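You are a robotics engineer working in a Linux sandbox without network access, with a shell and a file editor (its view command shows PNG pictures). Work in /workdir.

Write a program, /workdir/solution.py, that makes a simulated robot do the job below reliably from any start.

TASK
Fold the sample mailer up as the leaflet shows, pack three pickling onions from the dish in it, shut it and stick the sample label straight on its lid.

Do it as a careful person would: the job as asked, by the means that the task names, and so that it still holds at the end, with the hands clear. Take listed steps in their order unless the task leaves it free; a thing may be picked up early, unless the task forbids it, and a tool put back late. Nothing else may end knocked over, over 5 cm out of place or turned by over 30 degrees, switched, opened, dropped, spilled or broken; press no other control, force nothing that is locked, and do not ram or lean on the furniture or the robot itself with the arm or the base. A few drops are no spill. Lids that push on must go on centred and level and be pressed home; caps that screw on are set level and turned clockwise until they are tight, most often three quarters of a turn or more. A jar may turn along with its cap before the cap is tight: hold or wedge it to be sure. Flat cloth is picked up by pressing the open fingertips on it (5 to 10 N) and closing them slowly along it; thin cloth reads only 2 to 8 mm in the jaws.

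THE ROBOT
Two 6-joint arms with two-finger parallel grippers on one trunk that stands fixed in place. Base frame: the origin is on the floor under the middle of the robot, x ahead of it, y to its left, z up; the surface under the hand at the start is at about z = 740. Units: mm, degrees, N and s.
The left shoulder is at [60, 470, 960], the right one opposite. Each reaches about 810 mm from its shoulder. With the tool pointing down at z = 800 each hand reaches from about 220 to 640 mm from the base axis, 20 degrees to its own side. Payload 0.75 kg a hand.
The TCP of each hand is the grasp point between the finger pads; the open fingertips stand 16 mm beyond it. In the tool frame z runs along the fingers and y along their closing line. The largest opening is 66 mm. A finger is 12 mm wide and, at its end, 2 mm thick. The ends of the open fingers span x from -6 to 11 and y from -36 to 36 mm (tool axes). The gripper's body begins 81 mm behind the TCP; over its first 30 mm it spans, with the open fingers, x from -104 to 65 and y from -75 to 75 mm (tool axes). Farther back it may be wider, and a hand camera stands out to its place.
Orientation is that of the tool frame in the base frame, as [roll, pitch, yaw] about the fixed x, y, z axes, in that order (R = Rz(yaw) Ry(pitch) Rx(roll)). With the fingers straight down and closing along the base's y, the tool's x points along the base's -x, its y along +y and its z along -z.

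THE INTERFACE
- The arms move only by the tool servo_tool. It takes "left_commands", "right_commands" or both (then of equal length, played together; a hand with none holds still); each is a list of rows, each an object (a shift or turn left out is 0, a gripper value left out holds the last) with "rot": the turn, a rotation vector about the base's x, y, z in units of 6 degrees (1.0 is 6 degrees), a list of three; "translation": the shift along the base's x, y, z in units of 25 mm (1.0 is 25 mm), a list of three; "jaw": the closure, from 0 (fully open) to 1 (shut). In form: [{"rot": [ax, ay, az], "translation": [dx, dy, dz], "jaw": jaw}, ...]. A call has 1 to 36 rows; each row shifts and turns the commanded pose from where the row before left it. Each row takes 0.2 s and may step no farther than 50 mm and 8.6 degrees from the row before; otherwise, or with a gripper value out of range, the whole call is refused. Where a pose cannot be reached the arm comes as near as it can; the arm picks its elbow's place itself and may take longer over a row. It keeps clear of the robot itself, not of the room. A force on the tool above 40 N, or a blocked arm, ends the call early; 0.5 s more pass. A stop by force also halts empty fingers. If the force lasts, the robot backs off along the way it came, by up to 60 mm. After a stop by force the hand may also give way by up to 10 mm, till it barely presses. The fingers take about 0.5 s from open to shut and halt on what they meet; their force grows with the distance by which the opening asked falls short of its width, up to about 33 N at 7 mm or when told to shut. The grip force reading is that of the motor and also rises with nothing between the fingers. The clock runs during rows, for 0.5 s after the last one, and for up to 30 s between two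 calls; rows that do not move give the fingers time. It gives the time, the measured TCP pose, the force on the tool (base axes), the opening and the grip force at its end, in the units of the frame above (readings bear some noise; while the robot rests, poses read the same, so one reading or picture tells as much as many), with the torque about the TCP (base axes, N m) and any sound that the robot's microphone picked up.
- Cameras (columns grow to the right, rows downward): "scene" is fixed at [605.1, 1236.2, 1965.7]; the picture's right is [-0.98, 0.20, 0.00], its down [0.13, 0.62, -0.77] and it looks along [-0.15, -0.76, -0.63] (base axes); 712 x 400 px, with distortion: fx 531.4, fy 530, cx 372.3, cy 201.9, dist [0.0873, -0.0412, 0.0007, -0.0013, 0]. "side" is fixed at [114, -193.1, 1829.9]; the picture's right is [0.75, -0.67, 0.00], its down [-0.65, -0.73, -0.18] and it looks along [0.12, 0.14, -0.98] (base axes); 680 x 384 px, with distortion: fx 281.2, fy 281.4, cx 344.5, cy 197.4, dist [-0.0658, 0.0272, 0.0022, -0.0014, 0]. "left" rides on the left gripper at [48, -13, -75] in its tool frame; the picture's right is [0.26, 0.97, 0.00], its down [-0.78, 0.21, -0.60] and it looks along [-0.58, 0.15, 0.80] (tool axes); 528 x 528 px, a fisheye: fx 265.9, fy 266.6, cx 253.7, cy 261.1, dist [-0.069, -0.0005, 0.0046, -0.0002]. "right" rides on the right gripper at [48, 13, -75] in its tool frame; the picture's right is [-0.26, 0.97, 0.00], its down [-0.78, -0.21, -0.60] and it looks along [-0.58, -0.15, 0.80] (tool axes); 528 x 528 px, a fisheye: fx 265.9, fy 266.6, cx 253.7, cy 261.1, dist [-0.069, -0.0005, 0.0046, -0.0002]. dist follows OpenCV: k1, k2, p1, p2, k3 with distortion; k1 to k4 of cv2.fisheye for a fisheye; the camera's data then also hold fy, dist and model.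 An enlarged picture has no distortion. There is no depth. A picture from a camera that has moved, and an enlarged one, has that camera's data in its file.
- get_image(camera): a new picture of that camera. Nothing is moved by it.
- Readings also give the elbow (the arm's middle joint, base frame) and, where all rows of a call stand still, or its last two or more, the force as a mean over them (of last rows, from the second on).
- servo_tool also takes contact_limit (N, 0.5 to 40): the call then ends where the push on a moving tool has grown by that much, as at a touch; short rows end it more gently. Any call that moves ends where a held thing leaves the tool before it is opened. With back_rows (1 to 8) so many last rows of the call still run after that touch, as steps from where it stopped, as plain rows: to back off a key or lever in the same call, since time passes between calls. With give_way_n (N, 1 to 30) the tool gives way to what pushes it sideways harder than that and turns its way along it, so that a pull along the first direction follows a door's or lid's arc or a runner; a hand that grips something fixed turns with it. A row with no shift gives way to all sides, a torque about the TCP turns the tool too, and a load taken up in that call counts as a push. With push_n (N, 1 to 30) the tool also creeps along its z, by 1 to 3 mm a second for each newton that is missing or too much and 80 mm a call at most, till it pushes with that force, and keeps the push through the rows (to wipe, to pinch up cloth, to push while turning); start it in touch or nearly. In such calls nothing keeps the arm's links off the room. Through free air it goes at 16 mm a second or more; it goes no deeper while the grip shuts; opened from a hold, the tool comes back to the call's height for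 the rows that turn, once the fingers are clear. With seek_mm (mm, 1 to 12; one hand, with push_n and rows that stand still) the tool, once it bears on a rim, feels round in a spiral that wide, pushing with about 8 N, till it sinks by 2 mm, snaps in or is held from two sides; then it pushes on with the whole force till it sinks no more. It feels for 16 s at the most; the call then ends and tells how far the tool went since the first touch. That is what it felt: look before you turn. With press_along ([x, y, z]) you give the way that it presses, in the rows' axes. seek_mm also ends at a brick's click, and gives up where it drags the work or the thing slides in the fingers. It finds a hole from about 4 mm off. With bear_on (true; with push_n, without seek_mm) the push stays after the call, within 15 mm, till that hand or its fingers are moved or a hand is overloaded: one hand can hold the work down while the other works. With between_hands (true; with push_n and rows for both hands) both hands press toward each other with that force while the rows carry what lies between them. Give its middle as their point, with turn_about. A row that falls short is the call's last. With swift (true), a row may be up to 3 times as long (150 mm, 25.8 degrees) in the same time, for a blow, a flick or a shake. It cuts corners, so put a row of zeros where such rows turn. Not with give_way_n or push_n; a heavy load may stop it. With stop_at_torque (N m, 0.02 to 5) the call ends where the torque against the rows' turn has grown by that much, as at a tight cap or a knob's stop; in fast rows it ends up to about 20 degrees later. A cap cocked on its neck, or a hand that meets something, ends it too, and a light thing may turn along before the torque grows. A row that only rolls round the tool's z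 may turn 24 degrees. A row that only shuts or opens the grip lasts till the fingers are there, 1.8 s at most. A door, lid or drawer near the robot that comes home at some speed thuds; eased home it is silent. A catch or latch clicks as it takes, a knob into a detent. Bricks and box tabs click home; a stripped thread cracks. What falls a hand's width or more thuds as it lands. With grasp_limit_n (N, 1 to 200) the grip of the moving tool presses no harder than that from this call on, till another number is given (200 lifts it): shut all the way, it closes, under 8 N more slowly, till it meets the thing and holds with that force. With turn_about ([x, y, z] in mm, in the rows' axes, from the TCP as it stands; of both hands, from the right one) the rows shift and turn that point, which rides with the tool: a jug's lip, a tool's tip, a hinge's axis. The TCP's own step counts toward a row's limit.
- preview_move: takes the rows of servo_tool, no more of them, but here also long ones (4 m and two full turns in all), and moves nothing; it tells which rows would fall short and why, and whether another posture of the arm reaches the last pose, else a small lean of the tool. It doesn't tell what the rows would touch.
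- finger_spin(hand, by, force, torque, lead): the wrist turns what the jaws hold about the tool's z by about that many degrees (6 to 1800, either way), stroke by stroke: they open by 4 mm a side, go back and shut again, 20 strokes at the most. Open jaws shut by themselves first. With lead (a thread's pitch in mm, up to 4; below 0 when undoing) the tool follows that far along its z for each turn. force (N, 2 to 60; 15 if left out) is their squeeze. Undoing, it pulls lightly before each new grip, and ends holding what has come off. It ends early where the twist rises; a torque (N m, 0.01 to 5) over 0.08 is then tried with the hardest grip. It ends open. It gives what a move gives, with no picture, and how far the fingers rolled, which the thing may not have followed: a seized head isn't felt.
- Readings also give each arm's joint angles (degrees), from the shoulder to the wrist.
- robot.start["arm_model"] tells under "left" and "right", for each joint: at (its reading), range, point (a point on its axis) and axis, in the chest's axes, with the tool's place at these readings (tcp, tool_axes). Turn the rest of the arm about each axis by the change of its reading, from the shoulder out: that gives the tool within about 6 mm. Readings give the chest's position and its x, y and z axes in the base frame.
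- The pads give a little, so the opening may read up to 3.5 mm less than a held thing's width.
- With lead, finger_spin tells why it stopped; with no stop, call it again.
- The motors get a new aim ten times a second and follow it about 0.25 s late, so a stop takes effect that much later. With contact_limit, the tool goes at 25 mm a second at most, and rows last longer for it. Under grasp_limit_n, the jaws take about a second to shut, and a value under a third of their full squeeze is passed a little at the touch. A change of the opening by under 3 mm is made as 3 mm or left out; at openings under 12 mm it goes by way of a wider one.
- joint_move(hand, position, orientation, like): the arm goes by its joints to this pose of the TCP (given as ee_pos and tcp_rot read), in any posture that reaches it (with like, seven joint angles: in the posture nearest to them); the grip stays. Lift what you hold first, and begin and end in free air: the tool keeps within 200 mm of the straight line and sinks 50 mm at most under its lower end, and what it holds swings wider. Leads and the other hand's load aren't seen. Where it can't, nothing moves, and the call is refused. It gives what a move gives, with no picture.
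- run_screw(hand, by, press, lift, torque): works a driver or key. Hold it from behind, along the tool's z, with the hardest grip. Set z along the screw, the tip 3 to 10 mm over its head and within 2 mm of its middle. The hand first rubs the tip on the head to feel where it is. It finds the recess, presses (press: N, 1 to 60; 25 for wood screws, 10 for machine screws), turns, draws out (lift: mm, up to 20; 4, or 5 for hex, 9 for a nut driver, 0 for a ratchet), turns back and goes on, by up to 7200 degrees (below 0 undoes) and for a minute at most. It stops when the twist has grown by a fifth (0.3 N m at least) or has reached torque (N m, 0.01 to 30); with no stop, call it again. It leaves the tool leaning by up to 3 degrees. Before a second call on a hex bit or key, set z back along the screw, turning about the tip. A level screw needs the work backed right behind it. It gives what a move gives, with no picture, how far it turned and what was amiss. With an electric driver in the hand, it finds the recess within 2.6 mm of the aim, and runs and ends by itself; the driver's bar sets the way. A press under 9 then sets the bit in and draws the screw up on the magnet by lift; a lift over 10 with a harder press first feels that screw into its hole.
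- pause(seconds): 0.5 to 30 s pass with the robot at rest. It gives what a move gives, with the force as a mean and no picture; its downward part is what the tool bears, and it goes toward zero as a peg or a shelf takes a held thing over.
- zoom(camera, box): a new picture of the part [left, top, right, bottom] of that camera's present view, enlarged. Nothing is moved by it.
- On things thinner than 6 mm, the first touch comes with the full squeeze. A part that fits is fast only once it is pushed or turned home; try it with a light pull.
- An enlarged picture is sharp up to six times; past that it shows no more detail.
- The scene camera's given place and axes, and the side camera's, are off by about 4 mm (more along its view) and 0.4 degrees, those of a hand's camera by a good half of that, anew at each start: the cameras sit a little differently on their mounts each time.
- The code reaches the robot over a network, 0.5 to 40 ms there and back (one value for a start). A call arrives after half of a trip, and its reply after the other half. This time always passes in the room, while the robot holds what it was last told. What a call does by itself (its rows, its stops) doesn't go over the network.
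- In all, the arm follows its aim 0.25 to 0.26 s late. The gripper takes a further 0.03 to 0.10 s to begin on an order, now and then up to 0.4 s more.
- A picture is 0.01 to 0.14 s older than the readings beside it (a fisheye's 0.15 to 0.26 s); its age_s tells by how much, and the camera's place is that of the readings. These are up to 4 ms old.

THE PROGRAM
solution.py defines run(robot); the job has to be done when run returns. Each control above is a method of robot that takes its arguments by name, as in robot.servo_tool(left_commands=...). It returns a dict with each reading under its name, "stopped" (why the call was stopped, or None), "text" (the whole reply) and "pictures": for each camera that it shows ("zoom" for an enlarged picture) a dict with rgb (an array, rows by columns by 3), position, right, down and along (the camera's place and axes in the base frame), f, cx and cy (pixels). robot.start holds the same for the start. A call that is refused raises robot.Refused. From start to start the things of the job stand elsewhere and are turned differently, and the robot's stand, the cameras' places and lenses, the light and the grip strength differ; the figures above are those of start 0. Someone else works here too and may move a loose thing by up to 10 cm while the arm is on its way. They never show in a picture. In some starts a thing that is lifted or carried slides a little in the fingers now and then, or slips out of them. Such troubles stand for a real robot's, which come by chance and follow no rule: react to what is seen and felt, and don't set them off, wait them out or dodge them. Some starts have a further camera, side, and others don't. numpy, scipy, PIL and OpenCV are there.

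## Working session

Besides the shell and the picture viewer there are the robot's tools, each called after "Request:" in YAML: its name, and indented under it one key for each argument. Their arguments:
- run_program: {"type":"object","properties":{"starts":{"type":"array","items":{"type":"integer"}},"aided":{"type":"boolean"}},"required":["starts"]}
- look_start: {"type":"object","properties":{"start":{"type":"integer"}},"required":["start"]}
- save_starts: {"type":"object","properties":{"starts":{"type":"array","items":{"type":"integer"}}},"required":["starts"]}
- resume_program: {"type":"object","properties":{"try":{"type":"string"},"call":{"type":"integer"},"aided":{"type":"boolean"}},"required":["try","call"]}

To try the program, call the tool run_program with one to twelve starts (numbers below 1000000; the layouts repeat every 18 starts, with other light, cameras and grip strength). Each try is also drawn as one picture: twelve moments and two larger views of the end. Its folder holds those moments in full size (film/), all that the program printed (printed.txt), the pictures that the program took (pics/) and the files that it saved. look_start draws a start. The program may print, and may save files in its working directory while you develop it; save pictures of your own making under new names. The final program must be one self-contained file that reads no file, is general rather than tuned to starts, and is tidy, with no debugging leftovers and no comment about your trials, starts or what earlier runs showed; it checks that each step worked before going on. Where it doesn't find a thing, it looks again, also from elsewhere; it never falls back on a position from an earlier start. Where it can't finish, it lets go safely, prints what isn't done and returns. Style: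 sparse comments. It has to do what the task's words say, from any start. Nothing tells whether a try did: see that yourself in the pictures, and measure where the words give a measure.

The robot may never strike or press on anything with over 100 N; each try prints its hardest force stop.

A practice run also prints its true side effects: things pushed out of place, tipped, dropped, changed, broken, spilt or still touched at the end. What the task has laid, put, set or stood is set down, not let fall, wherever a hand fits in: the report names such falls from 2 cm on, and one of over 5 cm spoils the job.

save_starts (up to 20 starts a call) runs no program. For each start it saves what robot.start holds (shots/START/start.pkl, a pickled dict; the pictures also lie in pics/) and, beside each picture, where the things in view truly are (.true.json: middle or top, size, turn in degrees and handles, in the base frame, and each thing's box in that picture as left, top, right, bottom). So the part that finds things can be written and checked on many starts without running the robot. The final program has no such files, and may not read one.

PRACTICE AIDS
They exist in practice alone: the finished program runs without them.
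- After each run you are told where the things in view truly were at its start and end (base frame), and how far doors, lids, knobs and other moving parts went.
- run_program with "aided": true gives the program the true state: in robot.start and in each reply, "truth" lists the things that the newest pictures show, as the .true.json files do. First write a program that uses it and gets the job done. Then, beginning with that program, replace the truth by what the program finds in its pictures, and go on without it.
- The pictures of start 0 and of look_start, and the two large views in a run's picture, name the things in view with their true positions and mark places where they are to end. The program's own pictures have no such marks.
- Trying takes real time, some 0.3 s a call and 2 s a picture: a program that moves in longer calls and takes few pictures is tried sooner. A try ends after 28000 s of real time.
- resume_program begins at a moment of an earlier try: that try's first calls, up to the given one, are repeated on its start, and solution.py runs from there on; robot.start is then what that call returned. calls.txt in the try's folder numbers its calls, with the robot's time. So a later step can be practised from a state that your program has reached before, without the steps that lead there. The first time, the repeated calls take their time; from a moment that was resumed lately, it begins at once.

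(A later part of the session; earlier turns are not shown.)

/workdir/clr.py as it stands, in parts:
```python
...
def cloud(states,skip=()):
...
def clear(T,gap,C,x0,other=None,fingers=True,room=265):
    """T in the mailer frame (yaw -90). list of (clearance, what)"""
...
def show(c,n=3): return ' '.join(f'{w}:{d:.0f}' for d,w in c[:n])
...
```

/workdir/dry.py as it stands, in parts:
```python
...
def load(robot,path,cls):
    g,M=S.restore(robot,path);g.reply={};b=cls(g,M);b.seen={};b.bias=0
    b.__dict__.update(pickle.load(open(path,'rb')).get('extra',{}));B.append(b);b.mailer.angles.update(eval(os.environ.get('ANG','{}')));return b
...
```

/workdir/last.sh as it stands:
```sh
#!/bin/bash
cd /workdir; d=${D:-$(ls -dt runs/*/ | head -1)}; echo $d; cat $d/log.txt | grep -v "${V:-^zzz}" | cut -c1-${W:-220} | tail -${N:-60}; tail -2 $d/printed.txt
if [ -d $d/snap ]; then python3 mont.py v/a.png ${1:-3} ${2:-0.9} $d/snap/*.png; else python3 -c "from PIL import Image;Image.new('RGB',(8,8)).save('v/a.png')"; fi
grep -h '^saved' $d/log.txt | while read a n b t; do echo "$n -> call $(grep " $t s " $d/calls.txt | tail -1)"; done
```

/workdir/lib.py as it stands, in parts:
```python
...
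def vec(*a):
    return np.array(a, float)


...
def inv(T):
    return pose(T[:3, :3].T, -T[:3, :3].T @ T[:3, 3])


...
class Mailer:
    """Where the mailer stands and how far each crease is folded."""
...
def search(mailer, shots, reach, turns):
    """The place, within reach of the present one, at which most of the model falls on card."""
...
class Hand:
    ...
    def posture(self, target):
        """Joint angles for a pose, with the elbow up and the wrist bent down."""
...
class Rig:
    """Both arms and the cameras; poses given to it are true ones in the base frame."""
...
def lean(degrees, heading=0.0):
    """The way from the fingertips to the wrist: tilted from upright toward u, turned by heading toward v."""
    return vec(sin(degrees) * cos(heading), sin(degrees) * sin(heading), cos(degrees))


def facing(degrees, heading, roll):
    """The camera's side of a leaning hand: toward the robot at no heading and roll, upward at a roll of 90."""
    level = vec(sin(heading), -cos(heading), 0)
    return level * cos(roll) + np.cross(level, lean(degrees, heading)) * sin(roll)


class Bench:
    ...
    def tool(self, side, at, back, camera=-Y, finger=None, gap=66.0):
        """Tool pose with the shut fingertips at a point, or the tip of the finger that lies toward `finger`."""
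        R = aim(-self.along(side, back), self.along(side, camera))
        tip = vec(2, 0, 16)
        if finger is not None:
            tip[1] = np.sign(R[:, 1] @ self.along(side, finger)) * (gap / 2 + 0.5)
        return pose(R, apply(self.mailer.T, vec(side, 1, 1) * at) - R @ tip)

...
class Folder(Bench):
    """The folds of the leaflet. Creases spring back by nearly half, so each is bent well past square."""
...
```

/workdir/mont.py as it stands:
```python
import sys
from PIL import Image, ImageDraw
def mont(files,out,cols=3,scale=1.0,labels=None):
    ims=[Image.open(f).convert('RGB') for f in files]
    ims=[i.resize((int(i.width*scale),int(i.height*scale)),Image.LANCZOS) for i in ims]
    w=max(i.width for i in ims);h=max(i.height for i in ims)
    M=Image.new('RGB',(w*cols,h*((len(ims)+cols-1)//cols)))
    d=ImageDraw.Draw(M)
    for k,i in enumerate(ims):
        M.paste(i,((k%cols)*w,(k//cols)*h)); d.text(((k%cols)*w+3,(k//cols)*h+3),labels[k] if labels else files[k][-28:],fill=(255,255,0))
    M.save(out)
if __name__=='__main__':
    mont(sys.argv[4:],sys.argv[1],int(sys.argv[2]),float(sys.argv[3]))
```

Request:
resume_program:
  try: "090_start7"
  call: 144
  aided: true

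```text
start 7: the program crashed; ended at 297 s after 72 calls; force stops 1, the hardest at 40 N; side effects: ship box lid is still touched; ship box right dust is still touched; ship box left roll is still touched; ship box left dust is still touched; picture: runs/091_start7/film.png
truly, at the start (base frame, mm): sample mailer middle [338.0, -23.0, 741.0], turned -60.0 degrees; pickling onion middle [272.0, 278.0, 764.0], turned -90.0 degrees; sample mailer inside top [341.0, -21.0, 743.0], turned -60.0 degrees; pickling onion middle [348.0, 272.0, 765.0], turned -90.0 degrees; pickling onion middle [424.0, 277.0, 763.0], turned -90.0 degrees; sample label middle [338.0, -425.0, 815.0], turned -69.0 degrees; sample mailer front wall middle [261.0, -67.0, 741.0], turned to 0.0 degrees (shut 90.0, open 0.0); sample mailer right outer wall middle [403.0, -136.0, 741.0], turned to -0.0 degrees (shut 90.0, open 0.0); sample mailer right front ear middle [322.0, -170.0, 741.0], turned to -0.0 degrees (shut 90.0, open 0.0); dish middle [348.0, 277.0, 749.0], turned -90.0 degrees; sample mailer right wall top middle [421.0, -167.0, 741.0], turned to 0.0 degrees (shut 90.0, open 0.0); sample mailer left back ear middle [353.0, 125.0, 741.0], turned to 0.0 degrees (shut 90.0, open 0.0); sample mailer left lid wing middle [435.0, 162.0, 741.0], turned to 0.0 degrees (shut 90.0, open 0.0); sample mailer back wall middle [415.0, 22.0, 741.0], turned to -0.0 degrees (shut 90.0, open 0.0); sample mailer right back ear middle [473.0, -83.0, 741.0], turned to 0.0 degrees (shut 90.0, open 0.0); sample mailer right inner wall middle [439.0, -198.0, 741.0], turned to 0.0 degrees (shut 90.0, open 0.0)
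truly, at the end (base frame, mm): sample mailer middle [415.0, -38.0, 756.0], turned -81.0 degrees; pickling onion middle [272.0, 278.0, 764.0], turned -90.0 degrees; sample mailer inside top [419.0, -38.0, 758.0], turned -81.0 degrees; pickling onion middle [348.0, 272.0, 765.0], turned -90.0 degrees; pickling onion middle [424.0, 277.0, 763.0], turned -90.0 degrees; sample label middle [338.0, -425.0, 815.0], turned -69.0 degrees; sample mailer left wall top middle [390.0, 126.0, 741.0], turned to 1.1 degrees (shut 90.0, open 0.0); sample mailer right lid wing middle [457.0, -127.0, 888.0], turned to 3.1 degrees (shut 90.0, open 0.0); sample mailer left inner wall middle [384.0, 161.0, 742.0], turned to 0.2 degrees (shut 90.0, open 0.0); sample mailer left outer wall middle [395.0, 90.0, 742.0], turned to 6.8 degrees (shut 90.0, open 0.0); sample mailer left back ear middle [450.0, 91.0, 771.0], turned to -11.2 degrees (shut 90.0, open 0.0); sample mailer lid middle [442.0, -18.0, 872.0], turned to -0.5 degrees (shut 90.0, open 0.0); sample mailer right back ear middle [485.0, -143.0, 804.0], turned to -10.8 degrees (shut 90.0, open 0.0); sample mailer left front ear middle [313.0, 68.0, 753.0], turned to 4.5 degrees (shut 90.0, open 0.0); sample mailer left lid wing middle [408.0, 77.0, 854.0], turned to 57.2 degrees (shut 90.0, open 0.0); sample mailer tuck flap middle [423.0, -9.0, 953.0], turned to -1.2 degrees (shut 90.0, open 0.0)
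truly, parts that move: sample mailer front wall turns from 90 (shut) to 0 (open) degrees: 0 at the start, 0 to 78.9 on the way, 37.2 at the end; sample mailer right outer wall turns from 90 (shut) to 0 (open) degrees: -0 at the start, -0.1 to 0.5 on the way, 0.5 at the end; sample mailer right front ear turns from 90 (shut) to 0 (open) degrees: -0 at the start, -0 to 0.1 on the way, 0.1 at the end; sample mailer right wall top turns from 90 (shut) to 0 (open) degrees: 0 at the start, 0 to 0.9 on the way, 0.5 at the end; sample mailer left back ear turns from 90 (shut) to 0 (open) degrees: 0 at the start, -28 to 0.2 on the way, -11.2 at the end; sample mailer left lid wing turns from 90 (shut) to 0 (open) degrees: 0 at the start, -17.7 to 57.5 on the way, 57.2 at the end; sample mailer back wall turns from 90 (shut) to 0 (open) degrees: -0 at the start, -0 to 96.5 on the way, 96.5 at the end; sample mailer right back ear turns from 90 (shut) to 0 (open) degrees: 0 at the start, -28 to 0 on the way, -10.8 at the end
Traceback (most recent call last):
  File "solution.py", line 1350, in run
    if b.mailer.angles['front']<85: b.crease_front(f)
                                    ~~~~~~~~~~~~~~^^^
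  File "solution.py", line 1080, in crease_front
    self.go(1, at(first, 64, -25)[0], 0, 110)
    ~~~~~~~^^^^^^^^^^^^^^^^^^^^^^^^^^^^^^^^^^
  File "solution.py", line 829, in go
    self.travel({self.hand(side): (T, jaw)}, height)
    ~~~~~~~~~~~^^^^^^^^^^^^^^^^^^^^^^^^^^^^^^^^^^^^^
  File "solution.py", line 825, in travel
    self.rig.swing(ends)
    ~~~~~~~~~~~~~~^^^^^^
  File "solution.py", line 747, in swing
    raise Failed(f"a hand met something on its way: {stopped}")
<run_path>.Failed: a hand met something on its way: stopped in row 12 (right hand): the force on the tool passed its limit at 40 N (the readings are from after the stop); the commanded pose is now the measured one
```

```bash
cd /workdir; V=touch W=170 N=70 ./last.sh 3 0.6
```

```text
runs/091_start7/
under front=0 back=60 at [402, -45, 755, -90, 14] 
pressed front=15 back=60 at [412, -47, 741, -84, 0] 
up front=79 back=60 at [411, -47, 741, -84, 0] l:lump-frontearL 11
look1 lift_front [411 -45 -84] err [ 2.7 -1.9  0.1] sup 597 front=36/37~1 back=60/60~0
look2 run [412 -46 -84] err [ 3.  -1.6  0.1] sup 542
over wingR=4 backearR=-28 lid=-0 back=60 at [408, -43, 741, -84, 0] 
look3 crease_back [413 -44 -83] err [ 4.4 -1.1 -0.4] sup 481 back=93/nan~1 backearR=-9/-11~2 wingR=8/-2 backearL=-6/-11~8 wingL=0/46
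STOP stopped in row 12 (right hand): the force on the tool passed its limit
    raise Failed(f"a hand met something on its way: {stopped}")
<run_path>.Failed: a hand met something on its way: stopped in row 12 (right hand): the force on the tool passed its limit at 40 N (the readings are from after the stop); the commanded pose is now the measured one
```

```bash
cd /workdir; cat > t.py <<'E'
from clr import *
import pickle
class FR: start=pickle.load(open('shots/7/start.pkl','rb'))
import lib;lib.heard=lambda r:None
g=Rig(FR);B=[Folder(g,Mailer(x,y,w)) for x,y,w in ((295,-70,-90),(295,40,-90),(410,-70,-84),(410,40,-95))]
C=cloud([dict(back=a,front=a) for a in range(50,155,10)])
def mk(b,x):
    u,v,tilt,hd,roll=x
    return b.tool(-1,vec(u,v,4),lean(tilt,hd),facing(tilt,hd,roll))
def f(x,say=0):
    T=inv(B[0].mailer.T)@mk(B[0],x);c=clear(T,0,C,295)
    for b in B:
        try: q=g.left.posture(mk(b,x))
        except Failed: return -99
        c+=[(abs(q[4])-10,'q6'),(170-abs(q[5]),'q7'),((q[2]-20)/2,'q4')]
    c.sort()
    if say: print(x,show(c,6),q)
    return min(c[0][0],22)+.1*min(c[1][0],22)-.08*x[0]-.1*x[2]
for r in (0,90,-90,45):
    x,v=search(f,(170,10,22,0,r),(150,-30,0,-40,r-45),(195,35,40,40,r+45),250,0);f(x,1)
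E
python3 t.py
```

```text
[195.   18.3  22.4   7.8   5.3] rail-wingL:16 onions:16 q6:17 q6:17 q6:25 q6:35 [21.3 37.4 99.4 32.4 44.6 -9.9]
[168.1  22.9  30.6  19.7 135. ] onions:12 cam-wingL:12 q6:26 q6:27 q6:33 q4:36 [ 20.6  43.   91.5  38.5  54.8 105.6]
[182.8  35.   24.4  -2.4 -45. ] onions:13 lump-wingL:13 q6:13 q6:14 q6:21 q6:31 [ 21.9  38.1  98.6  36.5  40.9 -53.3]
[188.8   7.7  24.8  17.   90. ] onions:21 q6:21 cam-wingL:21 q6:21 q6:29 q6:39 [21.  38.4 98.6 33.9 48.8 65. ]
```

```bash
cd /workdir && wc -l src/*.py exp/dev.py && cat mk.sh last.sh
```

```text
   74 src/a_head.py
   68 src/b_cam.py
   87 src/c_model.py
  250 src/d_fit.py
  168 src/e_arm.py
  118 src/f_rig.py
  208 src/g_job.py
  233 src/h_fold.py
  136 exp/dev.py
 1342 total
#!/bin/bash
cd /workdir; cat src/*.py "$@" > solution.py; cat src/*.py > lib.py; python3 -c "import ast;ast.parse(open('solution.py').read())"
#!/bin/bash
cd /workdir; d=${D:-$(ls -dt runs/*/ | head -1)}; echo $d; cat $d/log.txt | grep -v "${V:-^zzz}" | cut -c1-${W:-220} | tail -${N:-60}; tail -2 $d/printed.txt
if [ -d $d/snap ]; then python3 mont.py v/a.png ${1:-3} ${2:-0.9} $d/snap/*.png; else python3 -c "from PIL import Image;Image.new('RGB',(8,8)).save('v/a.png')"; fi
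grep -h '^saved' $d/log.txt | while read a n b t; do echo "$n -> call $(grep " $t s " $d/calls.txt | tail -1)"; done
```

```bash
cd /workdir && cat src/a_head.py src/b_cam.py src/c_model.py src/d_fit.py
```

```text
"""Fold the sample mailer, pack three onions in it, shut it and label it."""
import re

import cv2
import numpy as np
from scipy import ndimage
from scipy.optimize import least_squares
from scipy.spatial.transform import Rotation, Slerp

TABLE = 740.0
X, Y, Z = np.eye(3)


class Failed(Exception):
    pass


class OutOfReach(Failed):
    pass


def vec(*a):
    return np.array(a, float)


def unit(v):
    v = np.asarray(v, float)
    return v / np.linalg.norm(v)


def turn(axis, degrees):
    return Rotation.from_rotvec(unit(axis) * np.radians(degrees)).as_matrix()


def rotvec(R):
    return np.degrees(Rotation.from_matrix(R).as_rotvec())


def from_rotvec(v):
    return Rotation.from_rotvec(np.radians(v)).as_matrix()


def pose(R=np.eye(3), p=(0, 0, 0)):
    T = np.eye(4)
    T[:3, :3], T[:3, 3] = R, p
    return T


def apply(T, P):
    return np.asarray(P, float) @ T[:3, :3].T + T[:3, 3]


def inv(T):
    return pose(T[:3, :3].T, -T[:3, :3].T @ T[:3, 3])


def wrap(a):
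    return (a + 180) % 360 - 180


def sin(a):
    return np.sin(np.radians(a))


def cos(a):
    return np.cos(np.radians(a))


def aim(z, x):
    """Tool axes with the fingers along z and the camera's side toward x."""
    z = unit(z)
    x = unit(x - np.dot(x, z) * z)
    return np.column_stack([x, np.cross(z, x), z])


class View:
    """A picture with its camera."""

    def __init__(self, picture):
        self.rgb = picture["rgb"]
        axes = np.column_stack([picture["right"], picture["down"], picture["along"]])
        self.T = pose(Rotation.from_matrix(axes).as_matrix(), picture["position"])
        self.f = vec(picture["f"], picture.get("fy", picture["f"]))
        self.c = vec(picture["cx"], picture["cy"])
        self.k = picture.get("dist")
        self.fisheye = picture.get("model") == "fisheye"

    def project(self, P, T=None):
        q = apply(inv(self.T if T is None else T), P)
        x, y, z = q[..., 0], q[..., 1], q[..., 2]
        k = self.k
        if self.fisheye:
            r = np.hypot(x, y) + 1e-9
            t = np.minimum(np.arctan2(r, z), 1.6)
            s = t * t
            g = t * (1 + s * (k[0] + s * (k[1] + s * (k[2] + s * k[3])))) / r
            u, v = x * g, y * g
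        else:
            z = np.maximum(z, 1e-3)
            u, v = np.clip(x / z, -1.8, 1.8), np.clip(y / z, -1.8, 1.8)
            if k is not None:
                s = u * u + v * v
                g = 1 + np.minimum(s, 2) * (k[0] + np.minimum(s, 2) * k[1])
                u, v = (u * g + 2 * k[2] * u * v + k[3] * (s + 2 * u * u),
                        v * g + k[2] * (s + 2 * v * v) + 2 * k[3] * u * v)
        return np.stack([u, v], -1) * self.f + self.c

    def rays(self, pixels, T=None):
        q = (np.asarray(pixels, float).reshape(-1, 2) - self.c) / self.f
        if self.fisheye:
            k, d = self.k, np.linalg.norm(q, axis=1) + 1e-9
            t = d.copy()
            for _ in range(12):
                s = t * t
                t = d / (1 + s * (k[0] + s * (k[1] + s * (k[2] + s * k[3]))))
            r = np.column_stack([q * (np.sin(t) / d)[:, None], np.cos(t)])
        else:
            if self.k is not None:
                q = cv2.undistortPoints(q[:, None], np.eye(3), np.array(self.k, float))[:, 0]
            r = np.column_stack([q, np.ones(len(q))])
            r /= np.linalg.norm(r, axis=1)[:, None]
        return r @ (self.T if T is None else T)[:3, :3].T

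    def on_level(self, pixels, z):
        r, o = self.rays(pixels), self.T[:3, 3]
        return o + r * ((z - o[2]) / r[:, 2])[:, None]

    def inside(self, uv, margin=3):
        h, w = self.rgb.shape[:2]
        ok = (uv[..., 0] > margin) & (uv[..., 0] < w - 1 - margin)
        ok &= (uv[..., 1] > margin) & (uv[..., 1] < h - 1 - margin)
        if self.fisheye:
            ok &= np.linalg.norm((uv - self.c) / self.f, axis=-1) < 0.98
        return ok


def sample(image, uv):
    uv = np.asarray(uv, np.float32)
    flat = uv.reshape(-1, uv.shape[-2], 2)
    out = cv2.remap(image, flat[..., 0], flat[..., 1], cv2.INTER_LINEAR)
    return out.reshape(uv.shape[:-1] + image.shape[2:])


CARD = 3.0


def blank_panels():
    """Panels of the flat blank: parent, a point on the crease, the way out, outline."""
    def both(half):
        return half + [(-u, v) for u, v in half[::-1]]

    notch = [(10 * cos(a), -121.4 + 10 * sin(a)) for a in (0, 30, 60, 89)]
    panels = {
        "base": (None, (0, 0), (0, 1), both([(98.3, -56.5), (98.3, 56.5)])),
        "front": ("base", (0, -56.5), (0, -1), both(notch[::-1] + [(95, -121.4), (95, -56.5)])),
        "back": ("base", (0, 56.5), (0, 1), both([(95, 56.5), (95, 121.4)])),
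        "lid": ("back", (0, 121.4), (0, 1), both([(87.3, 121.4), (87.3, 231.2)])),
        "tuck": ("lid", (0, 231.2), (0, 1), both(
            [(82.3, 231.2), (82.3, 268), (80.3, 277), (76, 283), (70, 287.5), (62, 289.3)])),
    }
    ear = [(95, 58.8), (143.5, 58.8), (147, 62), (147, 103), (123.5, 117.6), (95, 119)]
    wing = [(87.3, 123), (101.7, 126.7), (113.3, 133.7), (123.3, 143), (135, 156.3),
            (142.5, 170), (142.5, 203.5), (87.3, 223.3)]
    for s, side in ((1, "R"), (-1, "L")):
        for name, parent, u, outline in (
                ("outer", "base", 98.3, [(98.3, -57.7), (163.2, -57.7), (163.2, 57.7), (98.3, 57.7)]),
                ("top", "outer" + side, 163.2, [(163.2, -54), (170.1, -53.6), (170.1, 53.6), (163.2, 54)]),
                ("inner", "top" + side, 170.1, [(170.1, -53.6), (234.3, -50.7), (234.3, 50.7), (170.1, 53.6)]),
                ("backear", "back", 95, ear),
                ("frontear", "front", 95, [(a, -b) for a, b in ear[::-1]]),
                ("wing", "lid", 87.3, wing)):
            panels[name + side] = (parent, (s * u, 0), (s, 0), [(s * a, b) for a, b in outline[::s]])
    return panels


PANELS = blank_panels()
CREASES = list(PANELS)[1:]


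def panel_frames(angles):
    """Where each panel lies in the mailer's frame (u right, v back, w up from the table)."""
    frames = {"base": pose(p=(0, 0, CARD / 2))}
    for name in CREASES:
        parent, at, out, _ = PANELS[name]
        c, s = cos(angles.get(name, 0)), sin(angles.get(name, 0))
        d, p = vec(*out, 0), vec(*at, 0)
        R = np.eye(3) + (c - 1) * (np.outer(d, d) + np.outer(Z, Z)) + s * (np.outer(Z, d) - np.outer(d, Z))
        frames[name] = frames[parent] @ pose(R, p - R @ p)
    return frames


def in_outline(name, q, margin=0.0):
    mask = OUTLINE_DEPTH[name]
    i = np.clip(np.rint(q[..., 1] + 130).astype(int), 0, mask.shape[0] - 1)
    j = np.clip(np.rint(q[..., 0] + 245).astype(int), 0, mask.shape[1] - 1)
    return mask[i, j] > margin


def outline_depth(outline):
    mask = np.zeros((430, 490), np.uint8)
    cv2.fillPoly(mask, [np.rint((np.array(outline) + (245, 130)) * 16).astype(np.int32)], 1, shift=4)
    return (ndimage.distance_transform_edt(mask) - ndimage.distance_transform_edt(1 - mask)).astype(np.float32)


OUTLINE_DEPTH = {name: outline_depth(p[3]) for name, p in PANELS.items()}


def edge_points(step=5.0):
    """Points along the panels' borders: panel, place, outward normal, and the panel beyond, if any."""
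    rows = []
    for k, (name, (parent, _, _, outline)) in enumerate(PANELS.items()):
        outline = np.array(outline, float)
        joined = [n for n, p in PANELS.items() if p[0] == name or n == parent]
        for a, b in zip(outline, np.roll(outline, -1, 0)):
            length = np.linalg.norm(b - a)
            if length < 4.5:
                continue
            n = vec(b[1] - a[1], a[0] - b[0]) / length
            count = max(1, int(length / step))
            for t in (np.arange(count) + 0.5) / count:
                p = a + t * (b - a)
                beyond = [list(PANELS).index(m) for m in joined if in_outline(m, p + 2 * n)]
                rows.append((k, *p, 0, *n, 0, beyond[0] if beyond else -1))
    rows = np.array(rows)
    return rows[:, 0].astype(int), rows[:, 1:4], rows[:, 4:7], rows[:, 7].astype(int)


EDGE_PANEL, EDGE_AT, EDGE_OUT, EDGE_BEYOND = edge_points()


class Shot(View):
    """A view prepared for finding card in it, with what is known of its camera's error."""

    def __init__(self, picture, source=None, sigma=(0.7, 0.2)):
        super().__init__(picture)
        self.given, self.source, self.sigma = self.T, source, np.repeat(sigma, 3)
        self.state = source.state() if source else None
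        self.place()
        self.balance()

    def place(self):
        """Puts the camera where the calibration of its source says."""
        self.start, self.pivot, self.basis = self.given, self.given[:3, 3], None
        if self.source:
            self.start, self.pivot, self.basis = self.source.camera(self.given, self.state)
        self.T, self.error = self.start, np.zeros(6)

    def table_colour(self):
        grid = np.mgrid[190:620:8, -480:480:8, TABLE:TABLE + 1].reshape(3, -1).T
        uv = self.project(grid)
        seen = sample(self.rgb, uv[None])[0][self.inside(uv)]
        if len(seen) < 30:
            seen = self.rgb[::8, ::8].reshape(-1, 3)
        return np.maximum(np.median(seen[seen[:, 2] >= np.percentile(seen[:, 2], 97) * 0.75], 0), 1)

    def balance(self):
        white = self.source.white if self.source and self.source.white is not None else self.table_colour()
        self.colour = c = cv2.GaussianBlur(self.rgb.astype(np.float32), (0, 0), 0.7) / np.float32(white)
        self.light = c.mean(2)
        self.warm = c[..., 0] - c[..., 2]
        soft = cv2.GaussianBlur(c, (0, 0), 0.8)
        self.ratio = 2 * (soft[..., 0] - soft[..., 2]) / (soft[..., 0] + soft[..., 2] + 0.08)
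        self.card = np.clip((self.ratio - 0.2) / 0.16, 0, 1)
        self.clear = (1 - self.card) * np.clip((self.light - 0.33) / 0.12, 0, 1)

    def moved(self, error):
        R = from_rotvec(error[3:])
        return pose(R, self.pivot + error[:3] - R @ self.pivot) @ self.start


class Mailer:
    """Where the mailer stands and how far each crease is folded."""

    def __init__(self, x, y, yaw, angles=None):
        self.place = vec(x, y, yaw)
        self.angles = dict.fromkeys(CREASES, 0.0)
        self.angles.update(angles or {})

    def copy(self):
        return Mailer(*self.place, self.angles)

    @property
    def T(self):
        return pose(turn(Z, self.place[2]), (*self.place[:2], TABLE))

    def frames(self):
        T = self.T
        return np.array([T @ F for F in panel_frames(self.angles).values()])


def first_hit(frames, origin, points, skip):
    """For each line of sight, the nearest panel crossed and how far along (1 is at the point)."""
    near, which = np.full(len(points), np.inf), np.full(len(points), -1)
    for k, name in enumerate(PANELS):
        to_panel = inv(frames[k])
        o = apply(to_panel, origin)
        d = apply(to_panel, points) - o
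        t = -o[2] / np.where(np.abs(d[:, 2]) < 1e-9, 1e-9, d[:, 2])
        hit = (t > 0) & (t < near) & (skip != k) & in_outline(name, o + d * t[:, None])
        near[hit], which[hit] = t[hit], k
    return near, which


def visible_edges(shot, frames):
    """Model edges in view: panel, point on it, pixel, pixel normal, whether on the outline."""
    eye = shot.T[:3, 3]
    facing = np.einsum("ki,ki->k", frames[:, :3, 2], eye - frames[:, :3, 3])
    F = frames[EDGE_PANEL]
    local = EDGE_AT + np.outer(np.sign(facing)[EDGE_PANEL] * CARD / 2, Z)
    crease = EDGE_BEYOND >= 0
    local[crease] += EDGE_OUT[crease] * 1.0
    P = np.einsum("kij,kj->ki", F[:, :3, :3], local) + F[:, :3, 3]
    out = np.einsum("kij,kj->ki", F[:, :3, :3], EDGE_OUT)
    along = np.cross(F[:, :3, 2], out)
    uv = shot.project(P)
    t = shot.project(P + along * 0.5) - uv
    n = np.column_stack([t[:, 1], -t[:, 0]]) / (np.linalg.norm(t, axis=1)[:, None] + 1e-9)
    spread = np.einsum("ki,ki->k", n, shot.project(P + out) - uv)
    n *= np.sign(spread)[:, None]
    distance = np.linalg.norm(P - eye, axis=1)
    near, _ = first_hit(frames, eye, P - out * 2, EDGE_PANEL)
    ok = shot.inside(uv, 6) & ((1 - near) * distance < 4) & (np.abs(spread) > 0.1)
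    ok &= np.abs(facing[EDGE_PANEL]) / distance > 0.12
    beside = eye + shot.rays(uv + n * 5) * distance[:, None]
    near, behind = first_hit(frames, eye, beside, EDGE_PANEL)
    near2, _ = first_hit(frames, eye, eye + shot.rays(uv + n * 2.5) * distance[:, None], EDGE_PANEL)
    outline = (behind < 0) & ~np.isfinite(near2)
    bent = np.einsum("ki,ki->k", F[:, :3, 2], frames[behind][:, :3, 2]) < 0.9
    gap = np.abs(np.einsum("ki,ki->k", frames[behind][:, :3, 2], P - frames[behind][:, :3, 3]))
    inner = (behind >= 0) & ((gap > 7) | (crease & bent & (behind == EDGE_BEYOND)))
    outline &= ~crease | (np.einsum("ki,ki->k", F[:, :3, 2], frames[EDGE_BEYOND][:, :3, 2]) < 0.9)
    ok &= outline | inner
    return EDGE_PANEL[ok], local[ok], uv[ok], n[ok], outline[ok]


def find_edges(shot, uv, n, outline, reach):
    """How far along each normal the edge shows in the picture, and how surely."""
    d = np.arange(-reach - 7, reach + 8)
    side = np.column_stack([-n[:, 1], n[:, 0]])
    line = uv[:, None] + n[:, None] * d[None, :, None]
    valid = shot.inside(line, 1)
    stack = np.dstack([shot.card, shot.clear, shot.warm, np.log(shot.colour[..., 0] + 0.05)])
    profile = sum(sample(stack, line + side[:, None] * k) for k in (-1.5, 0, 1.5)) / 3
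    card, clear, warm, red = np.moveaxis(profile, -1, 0)

    def window(a, first, last):
        return sum(np.roll(a, -k, 1) for k in range(first, last + 1)) / (last - first + 1)

    fall = (np.roll(warm, 1, 1) - np.roll(warm, -1, 1)) / (window(warm, -4, -2).clip(0.03) + 0.02)
    rim = window(card * valid, -4, -2) * window(clear * valid, 3, 5) * np.clip(fall, 0, 1) / 0.4
    step = np.abs(np.roll(red, 1, 1) - np.roll(red, -1, 1))
    fold = window(card * valid, -5, -2) * window(card * valid, 2, 5) * np.clip(step / 0.16, 0, 1.5) * 0.7
    score = np.where(outline[:, None], rim, fold)[:, 6:-6]
    d = d[6:-6]
    best = np.argmax(np.minimum(score[:, 1:-1], 1) * (1 - 0.5 * (d[1:-1] / (reach + 1.0)) ** 2)
                     + 0.01 * score[:, 1:-1], 1) + 1
    k = np.arange(len(uv))
    for _ in range(2):
        best = np.clip(best + np.argmax([score[k, best + j] for j in (-1, 0, 1)], 0) - 1, 1, len(d) - 2)
    a, b, c = score[k, best - 1], score[k, best], score[k, best + 1]
    shift = np.clip(0.5 * (c - a) / np.maximum(2 * b - a - c, 1e-6), -0.5, 0.5)
    weight = np.clip((b - 0.25) / 0.35, 0, 1) * np.where(outline, 1, 0.5)
    return d[best] + shift, weight


def fit(mailer, shots, place_sigma=(5, 5, 2), free=None, reaches=(24, 14, 8, 4, 3), learn=False):
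    """Moves the model and the cameras till the edges match. free: crease -> doubt in degrees."""
    free = free or {}
    names = list(free)
    count = 3 + len(names)
    prior = np.r_[mailer.place, [mailer.angles[c] for c in names], np.zeros(6 * len(shots))]
    sigma = np.concatenate([place_sigma, list(free.values())] + [s.sigma for s in shots])
    spread = np.diag(sigma ** 2.0)
    bases = {}
    for i, shot in enumerate(shots):
        if shot.source:
            B = bases.setdefault(shot.source, np.zeros((len(sigma), shot.basis.shape[1])))
            B[count + 6 * i:count + 6 * i + 6] = shot.basis
    for source, B in bases.items():
        spread += B @ source.spread @ B.T
    stiffness = np.linalg.inv(spread)
    x = np.concatenate([prior[:count]] + [s.error for s in shots])

    def model(x):
        return Mailer(*x[:3], {**mailer.angles, **dict(zip(names, x[3:count]))})

    def world(frames, panel, local):
        F = frames[panel]
        return np.einsum("kij,kj->ki", F[:, :3, :3], local) + F[:, :3, 3]

    for reach in reaches:
        frames = model(x).frames()
        nudged = [model(x + 0.05 * e).frames() for e in np.eye(len(x))[:count]]
        rows = []
        for i, shot in enumerate(shots):
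            mine = slice(count + 6 * i, count + 6 * i + 6)
            shot.T = shot.moved(x[mine])
            panel, local, uv, n, outline = visible_edges(shot, frames)
            shot.matches = None
            if not len(uv):
                continue
            d, w = find_edges(shot, uv, n, outline, reach)
            J = np.zeros((len(uv), len(x)))
            for j in range(count):
                J[:, j] = np.sum(n * (shot.project(world(nudged[j], panel, local)) - uv), 1) / 0.05
            P = world(frames, panel, local)
            for j, e in enumerate(np.eye(6)):
                J[:, mine.start + j] = np.sum(n * (shot.project(P, shot.moved(x[mine] + 0.05 * e)) - uv), 1) / 0.05
            shot.matches = (uv, n, d, w, outline, panel)
            rows.append((J, d, w))
        if not rows:
            break
        J, d, w = (np.concatenate(a) for a in zip(*rows))
        step = np.zeros(len(x))
        for scale in (0.6, 0.4, 0.25, 0.25):
            scale = max(reach * scale, 1.0)
            W = w / (1 + ((d - J @ step) / scale) ** 2) ** 2 / (9 + 2 * scale ** 2)
            H = J.T @ (J * W[:, None]) + stiffness
            step = np.linalg.solve(H, J.T @ (W * d) + stiffness @ (prior - x))
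        x = x + step
    found = model(x)
    found.doubt = dict(zip(["x", "y", "yaw"] + names, np.sqrt(np.diag(np.linalg.inv(H))))) if rows else {}
    found.support = float(np.sum(w * (np.abs(d - J @ step) < 1.5))) if rows else 0.0
    found.cost = float((x - prior) @ stiffness @ (x - prior))
    for i, shot in enumerate(shots):
        shot.error = x[count + 6 * i:count + 6 * i + 6]
        shot.T = shot.moved(shot.error)
    if learn and rows:
        for source, B in bases.items():
            gain = source.spread @ B.T @ stiffness
            source.errors = source.errors + gain @ (x - prior)
            source.spread = source.spread - gain @ (spread - np.linalg.inv(H)) @ gain.T
    return found



def panel_grid(step):
    grid = np.mgrid[-240:240:step, -125:295:step, 0:1].reshape(3, -1).T.astype(float)
    return [grid[in_outline(name, grid, 2)] for name in PANELS]


PANEL_GRID = panel_grid(16)


def search(mailer, shots, reach, turns):
    """The place, within reach of the present one, at which most of the model falls on card."""
    best = mailer.copy()
    points = np.vstack([apply(F, P) for F, P in zip(panel_frames(mailer.angles).values(), PANEL_GRID)])
    for step, span, yaws in ((20, reach, turns), (5, 15, np.arange(-6, 7, 2))):
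        shifts = np.mgrid[-span:span + 1:step, -span:span + 1:step, 0:1].reshape(3, -1).T
        scores = []
        for yaw in yaws:
            P = apply(Mailer(*best.place + (0, 0, yaw)).T, points) + shifts[:, None]
            score = -0.01 * (np.linalg.norm(shifts, axis=1) + abs(yaw))
            for shot in shots:
                uv = shot.project(P)
                score = score + np.sum(sample(shot.card - shot.clear, uv) * shot.inside(uv), 1)
            scores.append(score)
        i, j = np.unravel_index(np.argmax(scores), np.shape(scores))
        best.place = best.place + (*shifts[j, :2], yaws[i])
    return best


def agreement(mailer, shots, reach=2):
    """How well the pictures bear out the model: its outline filled, and its edges."""
    frames, total = mailer.frames(), 0.0
    for shot in shots:
        mask = np.zeros(shot.card.shape, np.uint8)
        for k, (_, _, _, outline) in enumerate(PANELS.values()):
            corners = np.c_[outline, np.zeros(len(outline))]
            rim = np.linspace(corners, np.roll(corners, -1, 0), 4, endpoint=False, axis=1).reshape(-1, 3)
            cv2.fillPoly(mask, [np.rint(shot.project(apply(frames[k], rim)) * 8).astype(np.int32)], 1, shift=3)
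        scale = np.linalg.norm(shot.T[:3, 3] - frames[0][:3, 3]) / shot.f[0]
        total += np.sum((shot.card - shot.clear)[mask > 0]) * scale ** 2 / 60
        _, _, uv, n, outline = visible_edges(shot, frames)
        if len(uv):
            seen = sample(np.maximum(shot.card, shot.clear), np.stack([uv - 3 * n, uv + 3 * n])).min(0)
            total += np.sum(find_edges(shot, uv, n, outline, reach)[1] - 0.3 * seen * np.where(outline, 1, 0.5))
    return total
```

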